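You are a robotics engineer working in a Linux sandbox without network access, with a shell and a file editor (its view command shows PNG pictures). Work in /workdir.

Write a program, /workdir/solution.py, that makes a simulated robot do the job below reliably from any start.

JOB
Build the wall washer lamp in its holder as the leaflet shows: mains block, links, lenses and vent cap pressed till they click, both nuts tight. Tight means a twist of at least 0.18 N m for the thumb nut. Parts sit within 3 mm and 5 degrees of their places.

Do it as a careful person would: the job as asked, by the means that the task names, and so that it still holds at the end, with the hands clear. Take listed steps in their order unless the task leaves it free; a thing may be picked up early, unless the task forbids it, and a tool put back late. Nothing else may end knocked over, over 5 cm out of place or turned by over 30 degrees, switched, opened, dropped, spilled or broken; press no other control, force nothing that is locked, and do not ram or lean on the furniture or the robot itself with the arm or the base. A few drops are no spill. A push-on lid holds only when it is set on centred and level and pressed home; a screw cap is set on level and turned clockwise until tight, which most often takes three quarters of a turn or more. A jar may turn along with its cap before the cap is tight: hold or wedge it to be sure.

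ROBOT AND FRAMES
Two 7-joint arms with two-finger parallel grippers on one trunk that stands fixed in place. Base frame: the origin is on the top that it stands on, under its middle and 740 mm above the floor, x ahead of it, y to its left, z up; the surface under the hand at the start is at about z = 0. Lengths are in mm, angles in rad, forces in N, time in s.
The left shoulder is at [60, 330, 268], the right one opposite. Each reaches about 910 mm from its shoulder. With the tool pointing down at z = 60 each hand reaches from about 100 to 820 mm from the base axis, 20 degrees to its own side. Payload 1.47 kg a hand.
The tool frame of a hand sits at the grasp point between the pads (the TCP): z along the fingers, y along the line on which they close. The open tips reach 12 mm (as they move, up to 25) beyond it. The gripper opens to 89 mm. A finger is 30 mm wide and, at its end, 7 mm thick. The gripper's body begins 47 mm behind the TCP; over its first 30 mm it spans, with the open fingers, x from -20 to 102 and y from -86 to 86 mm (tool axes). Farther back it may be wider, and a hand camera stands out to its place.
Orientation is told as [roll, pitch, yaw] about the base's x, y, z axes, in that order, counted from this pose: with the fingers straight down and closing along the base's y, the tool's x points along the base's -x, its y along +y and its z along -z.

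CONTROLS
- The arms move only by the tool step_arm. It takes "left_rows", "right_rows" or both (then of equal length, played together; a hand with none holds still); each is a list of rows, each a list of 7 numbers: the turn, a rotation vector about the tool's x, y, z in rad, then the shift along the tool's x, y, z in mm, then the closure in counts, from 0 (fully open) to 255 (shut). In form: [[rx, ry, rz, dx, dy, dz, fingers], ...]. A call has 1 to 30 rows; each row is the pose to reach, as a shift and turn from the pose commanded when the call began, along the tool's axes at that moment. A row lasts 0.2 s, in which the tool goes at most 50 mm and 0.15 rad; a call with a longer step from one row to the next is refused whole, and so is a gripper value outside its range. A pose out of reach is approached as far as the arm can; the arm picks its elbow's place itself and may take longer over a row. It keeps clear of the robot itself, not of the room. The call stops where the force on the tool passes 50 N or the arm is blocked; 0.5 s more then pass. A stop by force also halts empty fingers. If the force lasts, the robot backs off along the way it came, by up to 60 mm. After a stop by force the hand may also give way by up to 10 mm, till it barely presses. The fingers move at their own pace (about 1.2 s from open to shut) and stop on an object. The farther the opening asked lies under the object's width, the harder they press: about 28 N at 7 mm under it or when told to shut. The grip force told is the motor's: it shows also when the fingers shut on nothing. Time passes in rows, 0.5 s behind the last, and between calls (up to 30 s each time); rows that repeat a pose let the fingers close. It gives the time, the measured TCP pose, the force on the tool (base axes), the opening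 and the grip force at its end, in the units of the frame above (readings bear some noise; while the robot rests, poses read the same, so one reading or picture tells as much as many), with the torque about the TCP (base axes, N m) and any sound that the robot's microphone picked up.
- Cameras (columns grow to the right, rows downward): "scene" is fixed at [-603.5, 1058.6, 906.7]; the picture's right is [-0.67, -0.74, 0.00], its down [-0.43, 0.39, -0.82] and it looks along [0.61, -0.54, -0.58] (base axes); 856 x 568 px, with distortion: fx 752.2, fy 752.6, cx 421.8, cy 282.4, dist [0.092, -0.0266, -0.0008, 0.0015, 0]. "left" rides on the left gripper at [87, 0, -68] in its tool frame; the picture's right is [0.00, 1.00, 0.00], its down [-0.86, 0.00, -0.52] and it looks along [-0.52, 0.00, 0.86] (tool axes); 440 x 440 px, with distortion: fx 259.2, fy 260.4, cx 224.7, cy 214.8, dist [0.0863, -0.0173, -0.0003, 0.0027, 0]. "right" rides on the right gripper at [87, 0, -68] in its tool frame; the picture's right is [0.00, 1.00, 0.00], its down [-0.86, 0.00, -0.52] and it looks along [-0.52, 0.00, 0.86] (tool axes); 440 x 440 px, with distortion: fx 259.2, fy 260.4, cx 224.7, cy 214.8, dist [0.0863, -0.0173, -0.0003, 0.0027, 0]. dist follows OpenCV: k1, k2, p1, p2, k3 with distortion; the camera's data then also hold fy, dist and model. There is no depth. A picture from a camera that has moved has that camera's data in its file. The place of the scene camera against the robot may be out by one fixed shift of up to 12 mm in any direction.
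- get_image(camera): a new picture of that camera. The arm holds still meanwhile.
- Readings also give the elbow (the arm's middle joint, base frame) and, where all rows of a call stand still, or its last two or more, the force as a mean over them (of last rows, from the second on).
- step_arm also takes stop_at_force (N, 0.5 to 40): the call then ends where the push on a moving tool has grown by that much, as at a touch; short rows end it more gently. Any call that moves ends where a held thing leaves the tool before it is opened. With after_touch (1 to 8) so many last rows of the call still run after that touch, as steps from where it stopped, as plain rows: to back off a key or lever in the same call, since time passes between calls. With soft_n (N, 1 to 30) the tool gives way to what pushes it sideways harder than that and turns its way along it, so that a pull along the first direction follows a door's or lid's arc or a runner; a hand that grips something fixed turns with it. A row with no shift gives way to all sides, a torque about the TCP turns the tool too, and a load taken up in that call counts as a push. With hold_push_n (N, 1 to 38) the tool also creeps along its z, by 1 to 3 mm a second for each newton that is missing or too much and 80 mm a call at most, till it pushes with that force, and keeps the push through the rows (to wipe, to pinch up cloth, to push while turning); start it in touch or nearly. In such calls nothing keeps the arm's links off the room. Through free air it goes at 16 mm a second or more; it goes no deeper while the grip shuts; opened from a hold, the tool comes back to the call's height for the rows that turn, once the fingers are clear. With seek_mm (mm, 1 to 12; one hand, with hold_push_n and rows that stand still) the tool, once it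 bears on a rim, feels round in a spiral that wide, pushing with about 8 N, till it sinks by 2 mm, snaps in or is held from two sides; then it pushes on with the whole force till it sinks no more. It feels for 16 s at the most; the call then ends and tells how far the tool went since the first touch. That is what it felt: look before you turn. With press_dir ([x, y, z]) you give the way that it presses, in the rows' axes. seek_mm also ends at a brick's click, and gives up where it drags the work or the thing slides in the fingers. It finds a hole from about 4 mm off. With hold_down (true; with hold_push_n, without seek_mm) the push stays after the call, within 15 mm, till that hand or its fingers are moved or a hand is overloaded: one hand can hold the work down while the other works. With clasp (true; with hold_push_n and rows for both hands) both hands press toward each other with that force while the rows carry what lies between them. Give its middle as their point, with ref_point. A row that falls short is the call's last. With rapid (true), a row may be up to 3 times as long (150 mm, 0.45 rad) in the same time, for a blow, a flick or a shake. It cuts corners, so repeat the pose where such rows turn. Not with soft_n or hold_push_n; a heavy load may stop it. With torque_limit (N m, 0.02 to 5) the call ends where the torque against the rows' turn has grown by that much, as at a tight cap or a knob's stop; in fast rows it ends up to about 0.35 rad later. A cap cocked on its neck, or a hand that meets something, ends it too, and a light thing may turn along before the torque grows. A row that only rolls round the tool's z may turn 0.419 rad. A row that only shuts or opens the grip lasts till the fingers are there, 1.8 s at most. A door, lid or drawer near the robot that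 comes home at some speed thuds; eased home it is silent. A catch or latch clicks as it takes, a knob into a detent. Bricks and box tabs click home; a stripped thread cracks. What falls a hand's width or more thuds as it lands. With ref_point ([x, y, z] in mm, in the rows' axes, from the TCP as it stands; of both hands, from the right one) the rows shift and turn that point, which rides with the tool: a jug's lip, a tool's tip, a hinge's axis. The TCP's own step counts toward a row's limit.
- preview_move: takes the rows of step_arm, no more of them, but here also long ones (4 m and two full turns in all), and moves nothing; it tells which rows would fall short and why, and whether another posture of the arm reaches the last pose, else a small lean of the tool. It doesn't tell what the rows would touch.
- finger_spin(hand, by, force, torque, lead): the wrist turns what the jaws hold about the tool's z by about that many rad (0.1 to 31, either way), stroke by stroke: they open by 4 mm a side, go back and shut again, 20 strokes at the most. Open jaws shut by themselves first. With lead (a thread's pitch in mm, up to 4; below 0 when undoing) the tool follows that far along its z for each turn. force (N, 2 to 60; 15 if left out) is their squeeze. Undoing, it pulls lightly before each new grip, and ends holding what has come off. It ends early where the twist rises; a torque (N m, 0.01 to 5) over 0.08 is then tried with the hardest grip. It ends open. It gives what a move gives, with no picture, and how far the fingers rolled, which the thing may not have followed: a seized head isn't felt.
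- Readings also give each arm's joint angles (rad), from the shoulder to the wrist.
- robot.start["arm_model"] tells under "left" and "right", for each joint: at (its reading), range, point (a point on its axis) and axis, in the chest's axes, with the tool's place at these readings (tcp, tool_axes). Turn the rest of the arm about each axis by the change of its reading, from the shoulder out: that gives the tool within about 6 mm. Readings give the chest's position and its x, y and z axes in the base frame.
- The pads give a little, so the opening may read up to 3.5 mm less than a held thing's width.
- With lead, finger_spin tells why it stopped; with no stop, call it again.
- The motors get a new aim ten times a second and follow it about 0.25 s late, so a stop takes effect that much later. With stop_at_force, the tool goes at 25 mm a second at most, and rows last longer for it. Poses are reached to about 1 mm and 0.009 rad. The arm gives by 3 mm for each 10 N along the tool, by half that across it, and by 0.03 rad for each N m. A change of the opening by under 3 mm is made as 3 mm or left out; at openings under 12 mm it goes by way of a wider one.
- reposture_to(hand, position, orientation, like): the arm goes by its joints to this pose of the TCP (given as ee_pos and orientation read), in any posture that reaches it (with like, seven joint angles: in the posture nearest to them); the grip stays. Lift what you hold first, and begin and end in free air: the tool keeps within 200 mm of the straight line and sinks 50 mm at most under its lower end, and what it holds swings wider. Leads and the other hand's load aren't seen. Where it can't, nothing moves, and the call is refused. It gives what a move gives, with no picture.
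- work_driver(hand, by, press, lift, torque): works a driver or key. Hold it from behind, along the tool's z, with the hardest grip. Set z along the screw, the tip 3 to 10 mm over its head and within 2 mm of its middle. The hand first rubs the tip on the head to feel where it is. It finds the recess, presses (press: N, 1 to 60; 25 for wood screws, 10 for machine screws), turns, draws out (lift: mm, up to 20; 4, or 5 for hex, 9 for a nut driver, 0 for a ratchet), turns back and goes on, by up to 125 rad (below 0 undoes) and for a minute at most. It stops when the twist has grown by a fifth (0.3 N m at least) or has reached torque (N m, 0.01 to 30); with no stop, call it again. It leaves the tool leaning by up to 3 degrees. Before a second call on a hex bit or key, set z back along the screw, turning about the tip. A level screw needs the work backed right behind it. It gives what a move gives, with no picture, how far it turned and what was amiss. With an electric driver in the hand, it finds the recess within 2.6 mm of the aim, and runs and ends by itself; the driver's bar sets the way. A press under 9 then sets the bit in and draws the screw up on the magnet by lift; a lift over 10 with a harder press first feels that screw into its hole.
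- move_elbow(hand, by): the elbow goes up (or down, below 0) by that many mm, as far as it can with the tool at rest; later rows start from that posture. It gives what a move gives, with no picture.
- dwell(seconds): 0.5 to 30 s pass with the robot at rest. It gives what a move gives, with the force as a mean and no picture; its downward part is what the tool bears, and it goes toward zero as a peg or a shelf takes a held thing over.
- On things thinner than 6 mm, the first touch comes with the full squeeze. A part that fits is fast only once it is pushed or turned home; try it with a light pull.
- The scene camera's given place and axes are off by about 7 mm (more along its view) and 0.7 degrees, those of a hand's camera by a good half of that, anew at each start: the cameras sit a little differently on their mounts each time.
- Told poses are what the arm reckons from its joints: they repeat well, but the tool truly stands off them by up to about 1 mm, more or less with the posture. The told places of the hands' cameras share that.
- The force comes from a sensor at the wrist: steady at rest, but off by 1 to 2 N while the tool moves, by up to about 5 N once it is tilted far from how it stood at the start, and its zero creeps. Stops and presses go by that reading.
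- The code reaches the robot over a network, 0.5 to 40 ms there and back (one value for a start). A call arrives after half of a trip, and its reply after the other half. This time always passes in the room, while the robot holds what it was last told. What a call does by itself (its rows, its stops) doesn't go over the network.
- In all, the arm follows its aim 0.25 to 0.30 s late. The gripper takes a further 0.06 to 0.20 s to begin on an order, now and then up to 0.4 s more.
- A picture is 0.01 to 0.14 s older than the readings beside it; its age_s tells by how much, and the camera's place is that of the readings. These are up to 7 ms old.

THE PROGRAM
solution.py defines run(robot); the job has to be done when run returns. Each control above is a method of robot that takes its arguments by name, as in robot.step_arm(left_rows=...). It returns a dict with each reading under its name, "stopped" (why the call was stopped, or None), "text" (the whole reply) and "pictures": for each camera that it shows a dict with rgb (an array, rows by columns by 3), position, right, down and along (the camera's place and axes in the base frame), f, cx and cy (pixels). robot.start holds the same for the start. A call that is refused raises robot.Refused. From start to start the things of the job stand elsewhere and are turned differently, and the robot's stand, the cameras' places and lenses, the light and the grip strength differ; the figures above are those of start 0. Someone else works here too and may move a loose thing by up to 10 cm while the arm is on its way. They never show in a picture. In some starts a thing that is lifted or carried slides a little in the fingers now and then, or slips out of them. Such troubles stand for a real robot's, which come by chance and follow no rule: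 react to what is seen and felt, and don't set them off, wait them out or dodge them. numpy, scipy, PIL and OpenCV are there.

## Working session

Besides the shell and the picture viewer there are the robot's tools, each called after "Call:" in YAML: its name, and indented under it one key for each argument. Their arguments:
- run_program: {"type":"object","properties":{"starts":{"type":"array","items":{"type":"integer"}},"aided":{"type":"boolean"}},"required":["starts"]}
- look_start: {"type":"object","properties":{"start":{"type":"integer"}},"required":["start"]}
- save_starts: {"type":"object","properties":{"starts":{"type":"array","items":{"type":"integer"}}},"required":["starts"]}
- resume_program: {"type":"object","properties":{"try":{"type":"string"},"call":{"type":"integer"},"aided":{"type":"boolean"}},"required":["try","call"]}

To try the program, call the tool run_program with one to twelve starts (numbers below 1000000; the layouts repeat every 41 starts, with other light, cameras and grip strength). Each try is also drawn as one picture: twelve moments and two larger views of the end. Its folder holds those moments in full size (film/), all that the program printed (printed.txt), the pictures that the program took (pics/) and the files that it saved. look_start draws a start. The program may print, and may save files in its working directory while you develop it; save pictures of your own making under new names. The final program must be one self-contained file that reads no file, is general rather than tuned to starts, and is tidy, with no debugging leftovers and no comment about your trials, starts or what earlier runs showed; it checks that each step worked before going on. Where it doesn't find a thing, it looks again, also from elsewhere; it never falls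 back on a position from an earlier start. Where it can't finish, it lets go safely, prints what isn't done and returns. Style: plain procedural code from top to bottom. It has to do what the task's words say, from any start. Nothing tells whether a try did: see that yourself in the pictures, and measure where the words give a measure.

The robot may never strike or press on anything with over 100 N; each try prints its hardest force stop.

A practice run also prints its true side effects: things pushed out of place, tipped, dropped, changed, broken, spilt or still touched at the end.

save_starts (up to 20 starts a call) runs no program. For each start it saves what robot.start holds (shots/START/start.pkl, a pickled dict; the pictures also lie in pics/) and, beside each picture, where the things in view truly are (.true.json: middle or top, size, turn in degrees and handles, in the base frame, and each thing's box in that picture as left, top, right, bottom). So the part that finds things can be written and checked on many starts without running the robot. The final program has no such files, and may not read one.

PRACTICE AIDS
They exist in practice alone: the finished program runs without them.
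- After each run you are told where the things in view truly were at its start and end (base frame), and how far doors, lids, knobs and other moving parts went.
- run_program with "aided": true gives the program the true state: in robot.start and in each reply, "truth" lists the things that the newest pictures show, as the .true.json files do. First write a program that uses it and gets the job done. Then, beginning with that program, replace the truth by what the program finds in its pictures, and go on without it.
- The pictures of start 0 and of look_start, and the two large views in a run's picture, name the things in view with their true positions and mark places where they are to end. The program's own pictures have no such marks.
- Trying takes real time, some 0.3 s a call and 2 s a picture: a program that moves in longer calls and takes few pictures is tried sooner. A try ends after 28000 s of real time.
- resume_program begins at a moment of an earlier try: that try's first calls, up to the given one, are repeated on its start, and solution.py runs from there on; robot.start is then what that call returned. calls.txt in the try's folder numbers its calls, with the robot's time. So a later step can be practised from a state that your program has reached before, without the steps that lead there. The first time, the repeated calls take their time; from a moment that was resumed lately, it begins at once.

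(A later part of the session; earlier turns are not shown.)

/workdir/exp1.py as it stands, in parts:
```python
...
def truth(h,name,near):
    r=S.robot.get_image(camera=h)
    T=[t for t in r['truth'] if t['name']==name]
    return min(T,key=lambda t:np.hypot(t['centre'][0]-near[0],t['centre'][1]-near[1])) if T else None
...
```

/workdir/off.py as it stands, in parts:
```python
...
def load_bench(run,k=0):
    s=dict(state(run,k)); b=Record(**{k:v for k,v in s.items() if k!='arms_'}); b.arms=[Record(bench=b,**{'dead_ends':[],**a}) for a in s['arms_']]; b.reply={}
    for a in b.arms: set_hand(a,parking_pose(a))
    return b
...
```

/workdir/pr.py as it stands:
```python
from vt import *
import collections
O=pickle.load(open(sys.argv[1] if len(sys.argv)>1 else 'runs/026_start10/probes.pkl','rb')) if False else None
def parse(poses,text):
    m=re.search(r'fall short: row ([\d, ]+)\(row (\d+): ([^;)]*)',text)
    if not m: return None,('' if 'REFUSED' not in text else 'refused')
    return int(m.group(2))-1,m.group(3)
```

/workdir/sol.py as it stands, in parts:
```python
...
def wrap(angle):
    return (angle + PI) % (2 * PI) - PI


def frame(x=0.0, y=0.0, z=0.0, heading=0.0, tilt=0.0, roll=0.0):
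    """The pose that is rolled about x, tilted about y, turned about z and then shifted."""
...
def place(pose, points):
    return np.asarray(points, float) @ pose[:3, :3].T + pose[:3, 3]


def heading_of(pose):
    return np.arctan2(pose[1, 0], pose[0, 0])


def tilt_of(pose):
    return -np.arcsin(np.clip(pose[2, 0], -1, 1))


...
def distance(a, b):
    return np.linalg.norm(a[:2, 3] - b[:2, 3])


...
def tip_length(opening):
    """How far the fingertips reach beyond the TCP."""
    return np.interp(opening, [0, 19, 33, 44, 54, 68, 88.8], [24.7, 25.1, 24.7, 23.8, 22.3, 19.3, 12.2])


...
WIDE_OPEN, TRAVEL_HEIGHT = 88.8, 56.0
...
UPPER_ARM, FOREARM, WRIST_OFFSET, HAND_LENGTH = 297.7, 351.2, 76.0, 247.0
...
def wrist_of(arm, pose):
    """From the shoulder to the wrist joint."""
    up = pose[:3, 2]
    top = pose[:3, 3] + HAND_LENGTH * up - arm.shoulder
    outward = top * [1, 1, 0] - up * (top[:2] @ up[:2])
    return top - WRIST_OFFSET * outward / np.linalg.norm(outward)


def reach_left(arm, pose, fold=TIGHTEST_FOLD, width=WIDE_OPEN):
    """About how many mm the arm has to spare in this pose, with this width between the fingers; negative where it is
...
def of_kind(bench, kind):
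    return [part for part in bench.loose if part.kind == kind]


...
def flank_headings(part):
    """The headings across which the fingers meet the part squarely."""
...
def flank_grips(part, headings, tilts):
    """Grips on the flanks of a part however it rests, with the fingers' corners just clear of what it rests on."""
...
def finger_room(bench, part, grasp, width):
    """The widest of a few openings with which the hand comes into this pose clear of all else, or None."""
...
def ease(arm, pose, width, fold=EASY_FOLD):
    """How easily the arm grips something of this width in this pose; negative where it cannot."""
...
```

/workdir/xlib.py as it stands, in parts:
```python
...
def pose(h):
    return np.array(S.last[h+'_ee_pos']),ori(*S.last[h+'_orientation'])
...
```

```bash
cd /workdir && cat src/5_find.py src/6_look.py
```

```text
# ---------------------------------------------------------------- finding things

SMALL_PARTS = {"driver": 21, "mains block": 9, "red module": 22, "green module": 22, "blue module": 22,
               "link": 8.5, "reflector": 19, "lens": 18.5, "nut": 13, "vent cap": 11}


def spots(view, inside, outside, radius, z):
    """Where a disc of this radius on the level z shows the one colour map and its rim the other,
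    as a list of (merit, point), best first."""
    eye, along = view.pose[:3, 3], view.pose[:3, 2]
    height = eye[2] - z
    step = max(height / view.focal[0], radius / 8)
    middle = eye + along * height / max(-along[2], 0.5)
    grid = level_grid(middle, min(1.7 * height, 480), step, z)
    pixels = project(view, grid)
    seen = in_picture(view, pixels).astype(np.float32)
    ticks = np.arange(-int((radius + 14) / step), int((radius + 14) / step) + 1) * step
    out = np.hypot(*np.meshgrid(ticks, ticks)) - radius

    def mean(image, mask):
        return cv2.filter2D(image, -1, (mask / mask.sum()).astype(np.float32), borderType=cv2.BORDER_CONSTANT)

    core, rim = out < 0, (out > 3) & (out < 12)
    merit = (mean(sample(inside, pixels) * seen, core) * mean(sample(outside, pixels) * seen, rim)
             / np.maximum(mean(seen, rim), 0.7))
    peaks = (merit == ndimage.maximum_filter(merit, int(2 * radius / step) | 1)) & (merit > 0.15) & in_clear_sight(view, pixels)
    found = []
    for value, point in sorted(zip(merit[peaks], grid[peaks]), key=lambda spot: -spot[0]):
        if all(np.linalg.norm(point - other) > radius for _, other in found):
            found.append((value, point))
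    return found


def rows_of_three(first, second, third):
    """Poses of the rows of three spots that lie 62 mm apart, one from each list, with their merits."""
    rows = []
    for (a, start), (b, middle), (c, end) in product(first[:14], second[:14], third[:14]):
        if abs(np.linalg.norm(end - start) - 124) < 10 and np.linalg.norm((start + end) / 2 - middle) < 5:
            rows.append((a * b * c, frame(*middle[:2], 0, np.arctan2(*(end - start)[1::-1]))))
    return rows


def dot_spots(view, colour):
    colours = colour_maps(view)
    return spots(view, np.maximum(colours[colour], colours["mat"] * (colour == "green")), colours["pale"], 7.5, PLATE)


def find_lamp(view):
    rows = rows_of_three(*(dot_spots(view, colour) for colour in DOTS))
    return max(rows, key=lambda row: row[0])[1] if rows else None


def find_cover(view):
    """The cover, from its three windows: a list of (merit, pose) with one entry at most."""
    colours, form = colour_maps(view), SHAPES["cover"]
    windows = spots(view, np.maximum(1 - colours["plain"], ramp(colours["value"], 0.45, 0.3)), colours["plain"], 14, 41.4)
    found = []
    for _, row in rows_of_three(windows, windows, windows):
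        pose = row @ frame(-WINDOWS[1])
        body, beyond = (project(view, place(pose, oblong(40, 30, 41.4, x))) for x in (-125, 211))
        shows = [np.mean(sample(colours["plain"], ends) - 0.5) * in_clear_sight(view, ends).mean() for ends in (body, beyond)]
        if shows[0] - shows[1] > 0.2 and mean_at(view, "value", pose, disc(8, 41.4, WINDOWS[1])) < 0.8:
            pose, outline, marks = fit_edges(view, form, pose, (0, 1, 3))
            found.append(((outline + marks) / 2, pose))
    return sorted(found, key=lambda entry: -entry[0])[:1]


def slant(view, point):
    """How far the line of sight to the point is from upright."""
    x, y, z = view.pose[:3, 3] - point
    return np.arctan2(np.hypot(x, y), z)


def overlap(part, other):
    """Whether two sightings would take up the same place."""
    if "cover" in (part.kind, other.kind):
        return part.kind == other.kind
    return distance(part.pose, other.pose) < max(SMALL_PARTS[part.kind] + SMALL_PARTS[other.kind] - 4, 20)


def hidden(view, obstacles, point):
    """Whether one of the obstacles stands between the camera and the point, or on the point."""
    return gap(obstacles, np.linspace(point, view.pose[:3, 3], 60), 1) < 0


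def apartness(view, form, pose):
    """How much of what lies just around a part is the mat or its tape marks (0 to 1)."""
    points, normals, is_mark = model_edges(view, form, pose)
    pixels = project(view, place(pose, points)) + normals * (2 + 3 / pixel_size(view, pose[:3, 3]))
    pixels = pixels[~is_mark & in_clear_sight(view, pixels)]
    colours = colour_maps(view)
    return sample(np.maximum(colours["mat"], colours["yellow"]), pixels).mean() if len(pixels) > 8 else 0.0


def sightings(bench, view, sought):
    """The upright loose parts that a view shows on the mat, as records of kind, pose and merit,
    together with those of the sought ones that no other part explains better."""
    colours = colour_maps(view)
    blockers = bench.tall + lamp_blocks(bench.lamp)[:1]
    covers = [Record(kind="cover", pose=pose, merit=merit) for merit, pose in find_cover(view) if merit > 0.5
              and gap(lamp_blocks(bench.lamp), place(pose, box_surface((-150, 150), (-20, 20), (10, 15), 20))) > 0]
    covers = sorted(covers + [part for part in sought if part.kind == "cover" and part.merit > 0.5], key=lambda part: -part.merit)[:1]
    for part in covers or [part for part in bench.loose if part.kind == "cover"]:
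        blockers = blockers + shape_blocks(SHAPES["cover"], part.pose)
    seen = []
    for kind, radius in SMALL_PARTS.items():
        form = SHAPES[kind]
        ground = np.maximum(colours["mat"], colours["yellow"] * (form.colour != "yellow"))
        for merit, point in spots(view, colours[form.colour], ground, radius, form.height / 2):
            if merit > 0.22 and on_bench(bench, point) and slant(view, point) < 0.96 and not hidden(view, blockers, point):
                merit, pose = locate(view, kind, frame(*point[:2]), 9 + form.radius - radius)
                seen.append(Record(kind=kind, pose=pose, merit=merit * ramp(apartness(view, form, pose), 0.5, 0.8)))
    sought = [part for part in sought if part.kind != "cover"]
    seen = sought + [part for part in seen if not any(part.kind == other.kind and overlap(part, other) for other in sought)]
    parts = []
    for part in sorted(seen, key=lambda part: -part.merit):
        if part.merit > 0.4 and not any(overlap(part, other) for other in parts):
            parts.append(part)
    for part in parts + covers:
        part.coarseness = pixel_size(view, part.pose[:3, 3])
    return parts + covers


def on_bench(bench, point, within=720):
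    along, across, _ = place(inverse(bench.lamp), point)
    return abs(along - LAMP_MIDDLE) < within and abs(across) < 450


def shows_bare(view, part):
    """Whether the view shows that the part is not where it is thought to be."""
    form, colours = SHAPES[part.kind], colour_maps(view)
    pixels = project(view, place(part.pose, form.bodies[0].mean(0) + 0.7 * (form.bodies[0] - form.bodies[0].mean(0))))
    pixels = pixels[in_clear_sight(view, pixels)]
    return len(pixels) > len(form.bodies[0]) / 2 and sample(colours["mat"], pixels).mean() > 0.8


def take_in(bench, view, sought=()):
    """Brings the list of loose parts up to date with a view. Returns the parts that it shows."""
    parts = sightings(bench, view, list(sought))
    bench.loose = [part for part in bench.loose if not shows_bare(view, part)]
    for part in parts:
        rivals = [other for other in bench.loose if overlap(part, other)]
        if all(trust(part) > trust(other) or (other.kind == part.kind and distance(part.pose, other.pose) > 8)
               for other in rivals):
            bench.loose = [other for other in bench.loose if all(other is not rival for rival in rivals)] + [part]
    return parts


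def suspects(bench, view, kind):
    """The patches of this kind's colour and size in a view that no known thing accounts for, each as its points."""
    form, colour = SHAPES[kind], colour_maps(view)[SHAPES[kind].colour]
    eye, level = view.pose[:3, 3], form.height / 2
    grid = level_grid(eye + view.pose[:3, 2] * eye[2] / max(-view.pose[2, 2], 0.5), eye[2], 1.5, level)
    pixels = project(view, grid)
    patches = ((sample(colour, pixels) > 0.5) & in_clear_sight(view, pixels)).astype(np.uint8)
    known = [place(part.pose, SHAPES[part.kind].points) for part in bench.built + bench.loose]
    known += [place(bench.lamp, prism(oblong, (360, 98, 0, LAMP_MIDDLE), (360, 98, PLATE, LAMP_MIDDLE)))]
    for points in known:
        fill_hull(patches, (on_level(view, points, level) - grid[0, 0])[:, :2] / 1.5, 0)
    labels, count = ndimage.label(ndimage.binary_opening(ndimage.binary_fill_holes(patches), np.ones((4, 4))))
    found = []
    for label in range(1, count + 1):
        patch = grid[labels == label]
        middle = patch.mean(0)
        if len(patch) > 50 and np.linalg.norm(patch - middle, axis=1).max() < 1.2 * form.radius + form.height / 2 + 4 \
                and on_bench(bench, middle) and not hidden(view, bench.tall, middle):
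            found.append(patch)
    return found


def change_on_lamp(bench, before, after):
    """Points of the largest patch on or against the holder that has come since the earlier view, or None."""
    level = 35.0
    grid = level_grid(place(bench.lamp, [LAMP_MIDDLE, 0, 0]), 260, 1.0, level)
    old, new = (np.log(cv2.GaussianBlur(sample(view.rgb, project(view, grid)), (0, 0), 1.2) + 25) for view in (before, after))
    pixels = project(after, grid)
    seen = in_clear_sight(after, pixels) & (sample(colour_maps(after)["mat"], pixels) < 0.5)
    changed = (seen & (abs(new - old - np.median((new - old)[seen], 0)).max(2) > 0.12)).astype(np.uint8)
    zone = np.zeros_like(changed)
    for image, points, value in [(zone, place(bench.lamp, prism(oblong, *((376, 114, z, LAMP_MIDDLE) for z in (0, 60)))), 1),
                                 *((changed, place(part.pose, SHAPES[part.kind].points), 0) for part in bench.loose)]:
        fill_hull(image, (on_level(after, points, level) - grid[0, 0])[:, :2], value)
    solid = ndimage.binary_fill_holes(ndimage.binary_closing(ndimage.binary_opening(changed, np.ones((2, 2))), np.ones((5, 5))))
    labels, count = ndimage.label(ndimage.binary_opening(solid, np.ones((9, 9))))
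    areas = [(zone[labels == label]).sum() for label in range(1, count + 1)]
    if DEV: cv2.imwrite("change_%d.png" % DEV.calls, np.hstack([np.exp(new)[..., ::-1] - 25, np.dstack([changed * 255, (labels > 0) * 255, zone * 90])]))  #dev
    if max(areas, default=0) < 60:
        return None
    patch, surface = grid[labels == np.argmax(areas) + 1], lamp_surface(bench)
    rest = next((z for z in range(100, 8, -2) if gap(surface, on_level(after, patch.mean(0)[None], z)) < 8), 8)
    return on_level(after, patch, rest + 3)


def trust(part):
    return part.merit / part.coarseness ** 0.5


def furniture(bench, views):
    """Obstacles for the leaning leaflet and the bin behind the lamp, from the mat that they hide."""
    grid = level_grid(place(bench.lamp, [LAMP_MIDDLE, 0, 0]), 760, 4, 0)
    bare, shown = np.zeros(grid.shape[:2], bool), {"pale": 0, "blue": 0}
    for view in views:
        pixels = project(view, grid)
        seen = in_clear_sight(view, pixels)
        bare |= seen & (sample(colour_maps(view)["mat"], pixels) > 0.7)
        shown = {colour: share + seen * sample(colour_maps(view)[colour], pixels) for colour, share in shown.items()}
    behind = (grid[..., 0] > bench.lamp[0, 3] + 170) & (grid[..., 0] < bench.lamp[0, 3] + 420)
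    regions, count = ndimage.label(ndimage.binary_opening(behind & ~bare, np.ones((21, 21))))
    blocks = []
    for label in range(1, count + 1):
        x, y, _ = grid[regions == label].T
        front = x < np.percentile(x, 1) + 40
        left, right = y[front].max() + 8, y[front].min() - 8
        foot = frame(np.percentile(x, 1) - 8, (left + right) / 2)
        if (shown["blue"][regions == label] > 0.5).mean() > 0.3:
            blocks.append(block(foot @ frame(120), 240, left - right, 130))
        elif left - right > 300:
            blocks += [block(foot @ frame(tilt=0.45) @ frame(100, 0, -60), 200, left - right, 380)]
    return blocks


# ---------------------------------------------------------------- looking around

def overhead_views(arm, bearings, radius, height):
    """Views straight down from places on a circle round the arm's column."""
    bench = arm.bench
    for bearing in bearings:
        camera = from_polar(arm, arm.side * np.radians(bearing), radius, height, tilt=-CAMERA_TILT)
        pose = camera @ frame(-CAMERA_AHEAD, 0, -CAMERA_UP)
        if (bench.lamp is None or on_bench(bench, camera[:3, 3], 680)) and reach_left(arm, pose) > 0 and reaches(arm, pose):
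            yield take_view(arm)


def viewpoints(arm, point, heading):
    """Free hand poses from which the camera shows the point, the nearest and steepest views with this heading first."""
    bearing, poses = polar(arm, frame(*point))[0], []
    for turned, back, aside, height in product((heading, bearing, bearing + 1.3, bearing - 1.3),
                                               (68, 45, 20, -10, -40, -80, -125), (0, 45, -45, 90, -90, 130, -130),
                                               (55, 80, 110, 150, 200, 260)):
        out, up = np.hypot(CAMERA_AHEAD - back, aside), CAMERA_UP + height
        if abs(aside) < 0.5 * up and out < 0.85 * up:
            poses.append((up + out + 45 * abs(wrap(turned - heading)), frame(*point, turned) @ frame(-back, aside, height)))
    for _, pose in sorted(poses, key=lambda entry: entry[0]):
        if reach_left(arm, pose, EASY_FOLD) > 0 and polar(arm, pose)[1] > 195 and not ruled_out(arm, pose, 25) \
                and is_free(arm.bench, [pose], hand_points(89), 12):
            yield pose


def look_at(arm, point, heading):
    """A view of the point from close by, or None where the arm finds no place for it."""
    arm.opening = WIDE_OPEN
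    for pose in islice(viewpoints(arm, point, heading), 4):
        if reaches(arm, pose):
            return take_view(arm)
    return None


def overview_poses(arm):
    """Hand poses from which the camera shows the whole lamp, or most of it, the best first."""
    middle = arm.bench.lamp @ frame(LAMP_MIDDLE)
    area, poses = place(middle, box_surface((-200, 200), (-65, 65), (0, 60), 40)), []
    for height, turn, tilt, ahead in product((330, 390, 450), (0, 0.7, -0.7, 1.4, -1.4), (0, -0.27, -0.54), range(-120, 200, 40)):
        camera = frame(*middle[:2, 3], height, polar(arm, middle)[0] + turn) @ frame(ahead, tilt=tilt)
        up, left, back = place(inverse(camera @ frame(tilt=CAMERA_TILT)), area).T
        shown = (np.maximum(abs(up), abs(left)) < -0.78 * back) & clear_of_gripper(left / back, up / back)
        poses.append((height + abs(ahead) + 25 * abs(turn) - 1500 * shown.mean(), camera @ frame(-CAMERA_AHEAD, 0, -CAMERA_UP)))
    return (pose for _, pose in sorted(poses, key=lambda entry: entry[0])
            if reach_left(arm, pose, EASY_FOLD) > 15 and is_free(arm.bench, [pose], hand_points(89), 12))


def remember_lamp(arm):
    """Keeps a picture of the whole lamp, to tell later whether something has fallen on it."""
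    arm.opening, arm.bench.overview = WIDE_OPEN, None
    for pose in islice(overview_poses(arm), 4):
        if reaches(arm, pose):
            arm.bench.overview = Record(arm=arm, pose=pose, view=take_view(arm))
            return


def stray_on_lamp(bench):
    """Points of what has come to lie on or against the lamp since it was last pictured, or None."""
    last = bench.overview
    if last is None:
        return None
    last.arm.opening = WIDE_OPEN
    if not reaches(last.arm, last.pose):
        return None
    settle(last.arm, last.pose, 1.0)
    return change_on_lamp(bench, last.view, take_view(last.arm))


def measure(view, form, guess, spread=2.0):
    """Fits a shape that lies within a few mm of the guess, keeping its heading. Returns (merit, pose)."""
    fits = [fit_edges(view, form, shifted(guess, x, y), (0, 1), (3, 2, 1.5, 1.5))
            for x, y in spread * np.array([(0, 0), (1, 0), (-1, 0), (0, 1), (0, -1)])]
    return max(((0.6 * outline + 0.4 * marks - 0.02 * distance(pose, guess), pose) for pose, outline, marks in fits),
               key=lambda fit: fit[0])


def dot_sightings(view, lamp):
    """The pixels at which a view shows the coloured dots, with their places along the lamp."""
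    found = []
    for colour, x in DOTS.items():
        expected = place(lamp, [x, 0, PLATE])
        near = [point for merit, point in dot_spots(view, colour) if merit > 0.4 and np.linalg.norm(point - expected) < 28]
        if near:
            pose, outline, _ = fit_edges(view, SHAPES["dot"], frame(*near[0]), (0, 1))
            if outline > 0.6 and in_clear_sight(view, project(view, place(pose, disc(10, 0)))).all():
                found.append((view, x, project(view, pose[:3, 3])))
    return found


def calibrate(arm):
    """Finds how the camera truly sits on the hand, and where this arm reckons the lamp to be,
    from views of the dots with the hand turned several ways."""
    bench, found = arm.bench, []
    dots = [place(bench.lamp, [x, 0, PLATE]) for x in DOTS.values()]
    dots.sort(key=lambda dot: abs(polar(arm, frame(*dot))[1] - 380))
    for turn, back, height in ((0, -20, 190), (-1.9, -20, 190), (-1.9, 35, 85), (0, 35, 85), (1.9, 35, 85), (1.9, -20, 190)):
        poses = [frame(*dot, polar(arm, frame(*dot))[0] + turn * share) @ frame(-back, 0, height)
                 for share in (1, 0.8) for dot in dots]
        poses = [pose for pose in poses if reach_left(arm, pose, EASY_FOLD) > 0 and is_free(bench, [pose], hand_points(89), 12)]
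        if any(reaches(arm, pose) for pose in poses[:3]):
            found += dot_sightings(take_view(arm), bench.lamp)
    if len({id(view) for view, _, _ in found}) < 4 or len({x for _, x, _ in found}) < 2:
        raise Failed(f"the {arm.name} camera does not see the lamp's dots")

    def misses(values):
        lamp, errors = frame(*values[6:8], 0, values[8]), [values[:3] / 30, values[3:6] * 10]
        for view, x, pixel in found:
            view.pose = view.told @ frame(*values[:6])
            errors.append(project(view, place(lamp, [x, 0, PLATE])) - pixel)
        return np.concatenate(errors)

    fit = least_squares(misses, np.r_[arm.mount, bench.lamp[:2, 3], heading_of(bench.lamp)], x_scale="jac")
    fit = least_squares(misses, fit.x, x_scale="jac", loss="soft_l1", f_scale=0.5)
    note("calibrated", arm.name, len(found), fit.x[:3], np.degrees(fit.x[3:6]), fit.x[6:8], np.degrees(fit.x[8]), np.std(fit.fun[6:]), abs(fit.fun[6:]).max())  #dev
    arm.mount = fit.x[:6]
    arm.lamp = bench.lamp = frame(*fit.x[6:8], 0, fit.x[8])


def survey(bench):
    """Finds the lamp, the furniture and the loose parts, and calibrates both cameras."""
    for arm in bench.arms + bench.arms[:1]:
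        if not arm.parked:
            arm.parked = reposture(arm, parking_pose(arm))
    views = []
    for radius, height in ((370, 440), (300, 400)):
        for arm in bench.arms:
            for view in overhead_views(arm, (-75, -40, -5, 30, 65, 100), radius, height):
                views.append((arm, view))
                if bench.lamp is None:
                    bench.lamp = find_lamp(view)
        if bench.lamp is not None:
            break
    else:
        raise Failed("the lamp's base is not to be seen")
    bench.tall = robot_blocks(bench.arms) + furniture(bench, [view for _, view in views])
    for arm in bench.arms[::-1]:
        calibrate(arm)
    for arm, view in views:
        view.pose = view.told @ frame(*arm.mount)
    bench.tall = robot_blocks(bench.arms) + furniture(bench, [view for _, view in views])
    for _, view in views:
        take_in(bench, view)
    remember_lamp(bench.arms[0])
    note("loose", [(part.kind, part.pose[:2, 3].round(1).tolist(), round(float(part.merit), 2)) for part in bench.loose])  #dev


def of_kind(bench, kind):
    return [part for part in bench.loose if part.kind == kind]


def examine(bench, view, kind, guess, expected=None):
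    """Takes in a close view of the place where a part is thought to lie. Returns the part, if it is there."""
    if kind == "cover":
        pose, outline, marks = fit_edges(view, SHAPES[kind], guess, (0, 1, 3), (9, 6, 4, 3, 2, 1.5))
        merit = min(outline, marks)
    elif kind in bench.fallen:
        merit, pose = identify(view, kind, [*place(guess, SHAPES[kind].points.mean(0))[:2], 0], 24, expected)
    else:
        merit, pose = locate(view, kind, guess, 18)
    sought = [Record(kind=kind, pose=pose, merit=merit)]
    seen = [part for part in take_in(bench, view, sought) if part.kind == kind and distance(part.pose, guess) < 35]
    note("looked", kind, guess[:2, 3], [(part.pose[:2, 3], np.degrees(lean_of(part.pose)), part.merit, truth_off(part.pose, kind)) for part in seen], [part.merit for part in sought])  #dev
    return min(seen, key=lambda part: distance(part.pose, guess), default=None)
```

```bash
cd /workdir && grep -h " slide " runs/030*/log.txt | awk '{k=$4; for(i=5;i<NF;i++)k=k" "$i; a[k]=a[k]" "$NF} END{for(k in a) print k":"a[k]}'; echo; grep -n -A14 "relay green" runs/030_start32/log.txt | cut -c1-330 | head -50; echo; grep -n -A14 "relay lens" runs/030_start10/log.txt | cut -c1-330 | tail -24
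```

```text
driver: 4.68 4.88 0.79 0.99 0.79 0.89 0.79 1.11 0.90 0.79 0.89
nut: -1.30 -1.40 -1.10 -1.30 -0.90 -1.10 -1.90 -0.90 -1.10 -1.80 -1.20
reflector: 0.10 -0.20 -0.30 -0.40 -0.20 0.10 -0.20 -0.10 0.00 -0.30 0.00 -2.50 0.30 0.10 0.20 -0.00 -0.20 -0.10
green module: 0.10 3.30 0.00 -0.20 2.40 0.30 -0.00
link: 0.40 0.28 0.49 0.20 2.21 2.01 0.52 0.39 0.49 0.51 0.50 0.62 0.39 1.70 0.50 0.30 0.41 0.31 0.80 0.49 0.49 0.71 0.40
lens: -0.10 -0.00 0.10 -0.60 -0.50 0.10 -0.20 0.10 0.40 0.10 0.00 -0.20 0.00 -0.10 -0.20 -0.00 0.50 -0.10
cover: -1.00 -0.90 -0.80 -0.90 -0.80
mains block: 4.10 4.00 4.10 2.90 3.00 3.00 2.90 2.90 3.30 3.00 3.10 2.90
vent cap: 0.30 0.30 0.40 0.60 0.10
blue module: 0.10 0.40 0.00 -0.20 0.40 -0.20 0.30
red module: -0.10 3.80 0.00 -0.01 -0.40 2.40 0.50 -0.10

52:266 380 relay green module right [154.02 262.91] [ 68.43 -29.79] 596.09 42.00 37.00
53-272 392 looked green module [154.02 262.91] (([154.75 262.17] 0.00 0.70 | off [-0.3  0.   0. ] turn -0 tilt 0)) (0.70)
54-278 398 pregrasp [-0.19  0.05] 1.00 58 23.31
55-283 405 gripped 42.10 22.40 [-0.27  0.17  0.21] | off [-0.4  0.2 -0. ] turn -0 tilt 0
56-285 405 preview [  1.35 481.68  29.75   0.    -0.52   0.  ] right hand would fall short: row 2, 3, 4, 5, 6, 7, 8, 9, 10, 11, 12, 13 (row 2: the arm would meet the other arm; short by 6.0 mm and 0.0 rad; another posture of the arm reaches the last pose)
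57-286 405 preview [  1.35 481.68  29.75   0.    -0.52   0.  ] right hand would fall short: row 2, 3, 4, 5, 6, 7, 8, 9, 10, 11, 12, 13 (row 2: the arm would meet the other arm; short by 6.0 mm and 0.0 rad; another posture of the arm reaches the last pose)
58-287 405 preview [  1.35 481.68  29.75   0.    -0.52   0.  ] right hand would fall short: row 2, 3, 4, 5 (row 2: the arm would meet the other arm; short by 6.0 mm and 0.0 rad; another posture of the arm reaches the last pose)
59-288 405 preview [  1.35 481.68  29.75   0.    -0.52   0.  ] ould fall short: row 2, 3, 4, 5, 6, 7, 8, 9, 10, 11, 12, 13, 14, 15, 16, 17, 18 (row 2: the arm would meet the other arm; short by 6.0 mm and 0.0 rad; another posture of the arm reaches the last pose)
60-289 405 preview [  1.35 481.68  29.75   0.    -0.52   0.  ] right hand would fall short: row 2, 3, 4, 5, 6, 7, 8, 9, 10, 11, 12, 13, 14 (row 2: the arm would meet the other arm; short by 20.0 mm and 0.0 rad; another posture of the arm reaches the last pose)
61-290 405 preview [  1.35 481.68  29.75  -0.8   -0.52   0.  ] right hand would fall short: row 2, 3, 4, 5, 6, 7, 8, 9, 10, 11, 12 (row 2: the arm would meet the other arm; short by 6.0 mm and 0.0 rad; another posture of the arm reaches the last pose)
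62-291 405 preview [  1.35 481.68  29.75  -0.8   -0.52   0.  ] right hand would fall short: row 2, 3, 4, 5, 6, 7, 8, 9, 10, 11, 12 (row 2: the arm would meet the other arm; short by 6.0 mm and 0.0 rad; another posture of the arm reaches the last pose)
63-292 405 preview [  1.35 481.68  29.75  -0.8   -0.52   0.  ] right hand would fall short: row 2, 3, 4, 5, 6 (row 2: the arm would meet the other arm; short by 6.0 mm and 0.0 rad; another posture of the arm reaches the last pose)
64-293 405 preview [  1.35 481.68  29.75  -0.8   -0.52   0.  ] right hand would fall short: row 2, 3, 4, 5, 6, 7, 8, 9, 10, 11, 12 (row 2: the arm would meet the other arm; short by 20.0 mm and 0.0 rad; another posture of the arm reaches the last pose)
65-294 405 preview [  1.35 481.68  29.75  -0.8   -0.52   0.  ] right hand would fall short: row 2, 3, 4, 5, 6, 7, 8, 9, 10, 11, 12 (row 2: the arm would meet the other arm; short by 20.0 mm and 0.0 rad; another posture of the arm reaches the last pose)
66-295 405 preview [  1.35 481.68  29.75   1.6   -0.52   0.  ] right hand would fall short: row 2, 3, 4 (row 2: the arm would meet the other arm; short by 6.0 mm and 0.0 rad; another posture of the arm reaches the last pose)

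215:862 1088 relay lens left [  74.81 -223.29] [ -1.55 -29.79] 544.79 38.00 29.29
216-863 1088 preview [ -1.36 496.36 166.    -0.21   0.     0.  ] ow 11: the arm would meet the other arm; short by 21.0 mm and 0.017 rad; no clear posture reaches the last pose from here; it does with the tool turned by [-0.192, 0.192, 0.0] rad about the base axes)
217-864 1088 preview [ -1.36 496.36 166.    -0.21   0.     0.  ]  (row 10: the arm would meet the other arm; short by 5.0 mm and 0.0 rad; no clear posture reaches the last pose from here; it does with the tool turned by [-0.192, 0.192, 0.0] rad about the base axes)
218-865 1088 preview [ -1.36 496.36 166.    -0.21   0.     0.  ] ow 13: the arm would meet the other arm; short by 20.0 mm and 0.017 rad; no clear posture reaches the last pose from here; it does with the tool turned by [-0.192, 0.192, 0.0] rad about the base axes)
219-866 1088 preview [ -1.36 496.36 166.    -0.21   0.     0.  ] ow 13: the arm would meet the other arm; short by 31.0 mm and 0.035 rad; no clear posture reaches the last pose from here; it does with the tool turned by [-0.192, 0.192, 0.0] rad about the base axes)
220-867 1088 preview [ -1.36 496.36 166.    -0.21   0.     0.  ] ow 11: the arm would meet the other arm; short by 26.0 mm and 0.017 rad; no clear posture reaches the last pose from here; it does with the tool turned by [-0.192, 0.192, 0.0] rad about the base axes)
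221-867 1088 straighten left [ 0.65 -1.21 -0.64  2.63 -0.06  1.57 -1.46]
222-871 1093 preview [ -1.36 496.36 166.    -0.21   0.     0.  ] (row 9: the arm would meet the other arm; short by 8.0 mm and 0.017 rad; no clear posture reaches the last pose from here; it does with the tool turned by [-0.192, 0.192, 0.0] rad about the base axes)
223-872 1093 preview [ -1.36 496.36 166.    -0.21   0.     0.  ] row 12: the arm would meet the other arm; short by 8.0 mm and 0.017 rad; no clear posture reaches the last pose from here; it does with the tool turned by [-0.192, 0.192, 0.0] rad about the base axes)
224-873 1093 preview [ -1.36 496.36 166.    -0.21   0.     0.  ]  (row 14: the arm would meet the other arm; short by 6.0 mm and 0.0 rad; no clear posture reaches the last pose from here; it does with the tool turned by [-0.192, 0.192, 0.0] rad about the base axes)
225-874 1093 preview [ -1.36 496.36 166.    -0.21   0.     0.  ] (row 8: the arm would meet the other arm; short by 9.0 mm and 0.017 rad; no clear posture reaches the last pose from here; it does with the tool turned by [-0.192, 0.192, 0.0] rad about the base axes)
226-875 1093 preview [ -1.36 496.36 166.    -0.21   0.     0.  ] row 9: the arm would meet the other arm; short by 14.0 mm and 0.017 rad; no clear posture reaches the last pose from here; it does with the tool turned by [-0.192, 0.192, 0.0] rad about the base axes)
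227-876 1093 preview [ -1.72 490.99 166.     0.15   0.     0.  ] left hand would fall short: row 9, 10, 11, 12, 13, 14, 15, 16 (row 9: the arm would meet the other arm; short by 28.0 mm and 0.035 rad; another posture of the arm reaches the last pose)
228-879 1098 looked lens [  74.81 -223.29] (([  74.69 -223.3 ] 0.00 1.00 | off [0.3 0.3 0. ] turn 0 tilt 0)) (1.00)
229-884 1104 pregrasp [-0.24 -0.04] 1.00 54 25.77
```

```bash
cd /workdir && cat t12.py off.py | head -80; grep -v preview runs/030_start35/log.txt | tail -32 | cut -c1-300; ls runs/030_start35 | head -30
```

```text
from off import *
sol.note=lambda *a:None
import sys
def why(arm,pose,fold=EASY_FOLD):
    wrist = wrist_of(arm, pose); span = np.linalg.norm(wrist)
    top, *tips = place(pose, [[0, 0, HAND_LENGTH], [0, 42, -12], [0, -42, -12]])
    column, other = arm.shoulder[:2], arm.shoulder[:2] * [1, -1]
    turn = wrap(heading_of(pose) - np.arctan2(*(pose[:2, 3] - column)[::-1]))
    line, posts = top[:2] - column, np.array([place(MAST_POLE, [0, 0, top[2] - 80])[:2], other]) - column
    apart = np.linalg.norm(posts - np.clip(posts @ line / (line @ line), 0, 1)[:, None] * line, axis=1) - [80, 195]
    feet = np.linalg.norm(np.array(tips)[:, None, :2] - [[0, 0], column, other], axis=2) - [71, 91, 150]
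    return 'fold %.0f w %.0f turn %.0f apart %.0f feet %.0f'%(span-fold,np.hypot(*wrist[:2])-40,np.degrees(turn),apart.min(),2*feet.min())
for run,k,kind,xy in (('runs/027_start32',3,'green module',(155,262)),('runs/027_start34',3,'green module',(166,277)),('runs/027_start35',6,'link',(107,226)),('runs/027_start4',7,'link',(113,264))):
    b=load_bench(run,k); p=min(of_kind(b,kind),key=lambda p:distance(p.pose,frame(*xy))); print('##',run,p.pose[:2,3],np.degrees(heading_of(p.pose)), b.lamp[:2,3])
    print([(q.kind,q.pose[:2,3].round()) for q in b.loose if 0<distance(q.pose,p.pose)<130])
    a=b.arms[0]
    seen=set()
    for pose,grip,w in flank_grips(p,flank_headings(p),(0,0.26,0.52,0.7)):
        g=pose@grip; key=(round(heading_of(g),2),round(lean_of(g),2))
        if key in seen: continue
        seen.add(key)
        if abs(polar(a,g)[3])<1.9: print('  w',round(w),'r %.0f tilt %.0f'%(polar(a,g)[1],np.degrees(lean_of(g))),why(a,g),'| up',why(a,at_least(drawn_back(g),g[2,3]+90))[:16],'ease %.0f'%ease(a,g),finger_room(b,p,g,w))
from vt import *
def load_bench(run,k=0):
    s=dict(state(run,k)); b=Record(**{k:v for k,v in s.items() if k!='arms_'}); b.arms=[Record(bench=b,**{'dead_ends':[],**a}) for a in s['arms_']]; b.reply={}
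    for a in b.arms: set_hand(a,parking_pose(a))
    return b
def set_hand(a,pose):
    r=a.bench.reply; r[a.name+'_ee_pos']=pose[:3,3]; r[a.name+'_orientation']=angles_of(pose@frame(heading=PI))[::-1]; r[a.name+'_grip_width']=88.8
481 665 TROUBLE the link is out of reach
484 670 search link 1 1 ()
484 670 TROUBLE the link is out of reach
487 674 search link 1 1 ()
487 674 TROUBLE the link is out of reach
490 678 search link 1 1 ()
490 678 TROUBLE the link is out of reach
493 682 search link 1 1 ()
493 682 TROUBLE the link is out of reach
496 686 search link 1 1 ()
496 686 TROUBLE the link is out of reach
499 690 search link 1 1 ()
499 690 TROUBLE the link is out of reach
502 694 search link 1 1 ()
502 694 TROUBLE the link is out of reach
505 699 search link 1 1 ()
505 699 TROUBLE the link is out of reach
508 703 search link 1 1 ()
508 703 TROUBLE the link is out of reach
511 707 search link 1 1 ()
511 707 TROUBLE the link is out of reach
514 711 search link 1 1 ()
514 711 TROUBLE the link is out of reach
517 715 search link 1 1 ()
517 715 TROUBLE the link is out of reach
520 719 search link 1 1 ()
520 719 TROUBLE the link is out of reach
523 723 search link 1 1 ()
523 723 TROUBLE the link is out of reach
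523 723 TROUBLE FINAL the link is out of reach
525 728 straighten left [-0.23 -0.73 -0.63  2.23 -0.41  1.54  0.44]
527 730 end real 615
calls.txt
film
film.png
log.txt
pics
printed.txt
solution.py
state_00.pkl
state_01.pkl
state_02.pkl
state_03.pkl
state_04.pkl
state_05.pkl
state_06.pkl
state_07.pkl
truth.txt
```

```bash
cd /workdir && cat > t17.py <<'EOF'
from off import *
sol.note=lambda *a:None
b=load_bench('runs/030_start35',7); p=min(of_kind(b,'link'),key=lambda p:distance(p.pose,frame(66,410))); print(p.pose[:3,3],np.degrees(heading_of(p.pose)), b.lamp[:2,3], p.merit)
print([(q.kind,q.pose[:2,3].round()) for q in b.loose if 0<distance(q.pose,p.pose)<150])
a=b.arms[0]
def terms(arm,pose,fold,width):
    wrist = wrist_of(arm, pose)
    span, wider = np.linalg.norm(wrist), min(width + 12, WIDE_OPEN)
    corners = [(width / 2 + 3, 7 - tip_length(width)), (wider / 2 + 3, 7 - tip_length(wider)), (0.3 * wider + 51, 50)]
    points = place(pose, [[0, 0, HAND_LENGTH]] + [[0, side * y, z] for y, z in corners for side in (1, -1)])
    column=arm.shoulder[:2]
    turn = wrap(heading_of(pose) - np.arctan2(*(pose[:2, 3] - column)[::-1]))
    return 'fold %.0f w %.0f turn %.0f'%(span-fold,np.hypot(*wrist[:2])-40,np.degrees(turn)), (np.hypot(*(points[1:,:2]-column).T)-87).round(0)
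for skew in (0,0.4,-0.4,0.6,-0.6):
    hs=[h+skew for h in flank_headings(p)]
    G=flank_grips(p,hs,(0.3,0.52,0.7))
    G=[(reach_left(a,pose@g,106,w),pose@g,w) for pose,g,w in G]
    G.sort(key=lambda e:-e[0])
    print(skew,len(G))
    for r,g,w in G[:2]: print('  ',round(r),round(w),np.degrees(tilt_of(g)).round(),*terms(a,g,106,w),ease(a,g,w,106),finger_room(b,p,g,w))
EOF
python3 t17.py; grep -n "link" runs/030_start35/log.txt | grep -v preview | head -20 | cut -c1-420; python3 - <<'EOF'
import ast
seen=set()
for l in open('/workdir/runs/030_start35/truth.txt'):
    c,T=ast.literal_eval(l)
    for t in T:
        if 'link' in t['name']:
            k=(t['name'],round(t['centre'][0]),round(t['centre'][1]))
            if k not in seen: seen.add(k); print(c,k,t['yaw'],t['tilt'])
EOF
```

```text
[ 62.13 408.37   0.  ] 51.29070544786967 [234.88   7.65] 0.8242582228218722
[]
0 96
   -14 16 17.0 fold -14 w 50 turn -30 [10. -1. 14. -4. 58. 12.] -13.772126937727009 32
   -17 16 17.0 fold -17 w 47 turn -31 [ 7. -4. 11. -7. 55.  8.] -17.156048767734177 27
0.4 32
   -13 23 17.0 fold -13 w 50 turn -12 [ 3. -3.  6. -3. 44. 25.] -13.359161263332922 39
   -22 23 30.0 fold 37 w 103 turn -13 [ -4. -11.  -1. -11.  49.  31.] -21.68439911157614 39
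-0.4 32
   -18 25 17.0 fold -18 w 46 turn 26 [-8.  6. -9. 10. 11. 52.] -18.39082816734009 None
   -33 25 40.0 fold 77 w 143 turn 26 [-15.   0. -16.   4.  27.  64.] -32.86512777995455 41
0.6 32
   -12 24 17.0 fold -12 w 52 turn -2 [ 1. -0.  3.  1. 38. 34.] -12.122763596799487 40
   -16 24 40.0 fold 85 w 151 turn -2 [-6. -8. -4. -6. 52. 48.] -15.718456206156418 40
-0.6 32
   -14 26 17.0 fold -14 w 50 turn 16 [-4.  5. -5.  7. 22. 47.] -14.299814172177278 42
   -24 26 40.0 fold 82 w 148 turn 16 [-12.  -2. -12.   1.  37.  60.] -24.403180688512123 42
3:77 119 loose ((lens (118.00 -131.70) 1.00) (lens (12.30 -154.30) 1.00) (link (108.10 231.40) 0.99) (reflector (415.20 -226.10) 0.73) (cover (385.10 81.00) 1.00) (red module (260.00 311.20) 0.92) (green module (426.10 543.80) 0.92) (blue module (177.80 373.20) 0.89) (mains block (420.00 348.90) 0.87) (driver (399.50 431.00) 0.91) (link (267.90 481.60) 0.96) (link (60.60 412.20) 0.93) (nut (94.70 2.70) 0.99) (vent ca
73:325 451 == plan link left [268.86 482.88] 52
75:332 461 looked link [268.86 482.88] (([271.58 482.33] 0.00 0.94 | off [-0.4 -0.4  0. ] turn 1 tilt 0)) (0.94)
79:351 487 slide link 0.41
81:360 498 slide link 0.31
86:370 512 check link True | off [0.4 0.4 0. ] turn -0 tilt 0
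88:373 515 TROUBLE the link is out of reach
89:376 520 search link 2 2 ()
90:376 520 TROUBLE the link is out of reach
91:379 524 search link 2 2 ()
92:379 524 relay link left [106.8  229.91] [-41.78  29.79] 122.29 16.00 23.45
94:386 536 looked link [106.8  229.91] (([107.16 228.3 ] 0.00 0.95 | off [-2.2 -0.7  0. ] turn 1 tilt 0)) (0.95)
98:403 566 == plan link right [269.43 297.62] 33
101:415 582 looked link [269.43 297.62] (([269.29 299.16] 0.00 0.97 | off [0.1 0.7 0. ] turn -1 tilt 0)) (0.97)
105:434 605 slide link 0.80
110:448 621 check link True | off [-0.3  0.4  0. ] turn 0 tilt 0
112:451 623 TROUBLE the link is out of reach
113:457 632 search link 1 1 ()
114:457 632 TROUBLE the link is out of reach
115:460 636 search link 1 1 ()
5 ('bridge link', 107, 226) -111.0 0
5 ('bridge link', 272, 482) 99.0 0
17 ('bridge link', 66, 410) -130.0 0
341 ('bridge link', 271, 482) 98.0 0
348 ('bridge link', 235, 102) -91.0 0
370 ('bridge link', 235, 101) -91.0 0
394 ('bridge link', 107, 227) -113.0 0
412 ('bridge link', 270, 299) 87.0 0
425 ('bridge link', 269, 299) 87.0 0
431 ('bridge link', 235, 38) 91.0 0
448 ('bridge link', 235, 100) -91.0 0
```

```bash
cd /workdir && cat >> t17.py <<'EOF'
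print('true')
p.pose=frame(66,410,0,np.radians(-130))
for skew in (0,0.2,0.4,0.5,0.6,0.7):
    hs=[h+skew for h in flank_headings(p)]
    G=flank_grips(p,hs,(0.3,0.35,0.4,0.46,0.52,0.7))
    G=[(reach_left(a,pose@g,106,w),pose@g,w) for pose,g,w in G]
    G.sort(key=lambda e:-e[0])
    print(skew,len(G))
    for r,g,w in G[:2]: print('  ',round(r),round(w),np.degrees(tilt_of(g)).round(),g[:3,3].round(1),*terms(a,g,106,w),ease(a,g,w,106),finger_room(b,p,g,w))
EOF
python3 t17.py | sed -n '/true/,$p'; cat allpos.py | head -40; cat t13.py | head -30
```

```text
true
0 204
   -11 16 17.0 [ 79.2 425.8  29.9] fold -11 w 53 turn -29 [12.  1. 16. -1. 59. 14.] -11.407977299452071 32
   -15 16 17.0 [ 76.9 423.   29.9] fold -15 w 49 turn -30 [ 9. -2. 13. -5. 57. 11.] -14.801917189902483 32
0.2 68
   -14 20 17.0 [ 72.2 421.4  29.9] fold -14 w 50 turn -21 [ 6. -4.  9. -5. 51. 18.] -14.076855604739677 36
   -25 20 40.0 [ 71.6 420.2  30.3] fold 82 w 148 turn -21 [ -1. -11.   3. -12.  63.  33.] -24.573933537851303 36
0.4 68
   -11 23 17.0 [ 69.8 422.4  29.8] fold -11 w 53 turn -11 [ 5. -1.  7. -1. 45. 28.] -11.337292843377327 39
   -17 23 20.0 [ 67.8 415.9  30.1] fold -5 w 59 turn -12 [-2. -9.  0. -9. 42. 24.] -17.37669576812098 39
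0.5 68
   -11 24 17.0 [ 68.5 422.7  29.8] fold -11 w 53 turn -6 [ 4.  0.  6.  1. 42. 32.] -10.60482227095774 40
   -14 24 20.0 [ 67.2 416.   30.1] fold -5 w 59 turn -7 [-4. -7. -2. -6. 38. 28.] -14.460654532085442 40
0.6 68
   -10 24 17.0 [ 67.3 422.9  29.8] fold -10 w 54 turn -1 [ 2.  2.  4.  3. 38. 37.] -10.30032808999465 40
   -11 24 20.0 [ 66.6 416.1  30.1] fold -4 w 60 turn -1 [-5. -6. -3. -4. 35. 33.] -11.376496059654755 40
0.7 68
   -10 25 17.0 [ 66.  422.9  29.7] fold -10 w 53 turn 4 [ 1.  3.  2.  5. 34. 41.] -10.42460016983506 41
   -13 25 26.0 [ 66.  418.   30.5] fold 25 w 90 turn 4 [-6. -4. -5. -2. 37. 43.] -12.919152955042307 41
from vt import *
import ast
def layout(n):
    T={}
    for f in glob.glob('shots/%d/pics/*.true.json'%n):
        for t in json.load(open(f))['things']: T[(t['name'],tuple(t['centre'][:2]))]=t
    return list(T.values())
if __name__=='__main__':
    im=np.full((760,1700,3),255,np.uint8); P=lambda x,y:(int(850-y),int(660-x))
    for c,r in (((0,0),50),((60,330),63),((60,-330),63)): cv2.circle(im,P(*c),r,(0,0,0),1)
    near=[]
    for n in range(40):
        for t in layout(n):
            if 'finned' in t['name'] or 'holder' in t['name'] or 'leaflet' in t['name']: continue
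            x,y=t['centre'][:2]; cv2.circle(im,P(x,y),3,(0,0,255) if any(k in t['name'] for k in ('driver','module','link','mains')) else (255,0,0),-1)
            d=[np.hypot(x,y),np.hypot(x-60,abs(y)-330)]
            if d[0]<125 or d[1]<112 or x<55: near.append((n,t['name'].split()[-1],int(x),int(y),int(t['yaw']),int(d[0]),int(d[1])))
    print(len(near)); print(near)
    cv2.imwrite('v/a.png',cv2.resize(im,None,fx=.7,fy=.7,interpolation=cv2.INTER_AREA))
    M=pickle.load(open('shots/10/start.pkl','rb'))['arm_model']; print(M['left']['range'])
from vt import *
import sys,re,collections
from pr import parse
O=pickle.load(open(sys.argv[1],'rb'))
T=collections.defaultdict(list)
for tag,op,poses,text in O:
    i,why=parse(poses,text)
    c=[0,0] if tag[0]=='mast' else [60,330]
    code='' if 'body' in why else 'J' if 'joint' in why else 'A' if 'other arm' in why else '?' if why else ''
    if code=='?': print(why)
    v='-' if i is None else 'pre'+code if i<4 else '%.0f'%np.linalg.norm(poses[i][:2,3]-c)+code
    if tag[0]=='col': T[('col',op,tag[1])].append('%s:%s'%(tag[2],v))
    if tag[0]=='mast': T[('mast',op,tag[1],tag[2])].append('%s:%s'%(tag[3],v))
    if tag[0]=='other': T[('other',op,tag[1],tag[2],tag[4])].append('%s:%s'%(tag[3],v))
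for k,v in T.items(): print(k,' '.join(v))
```

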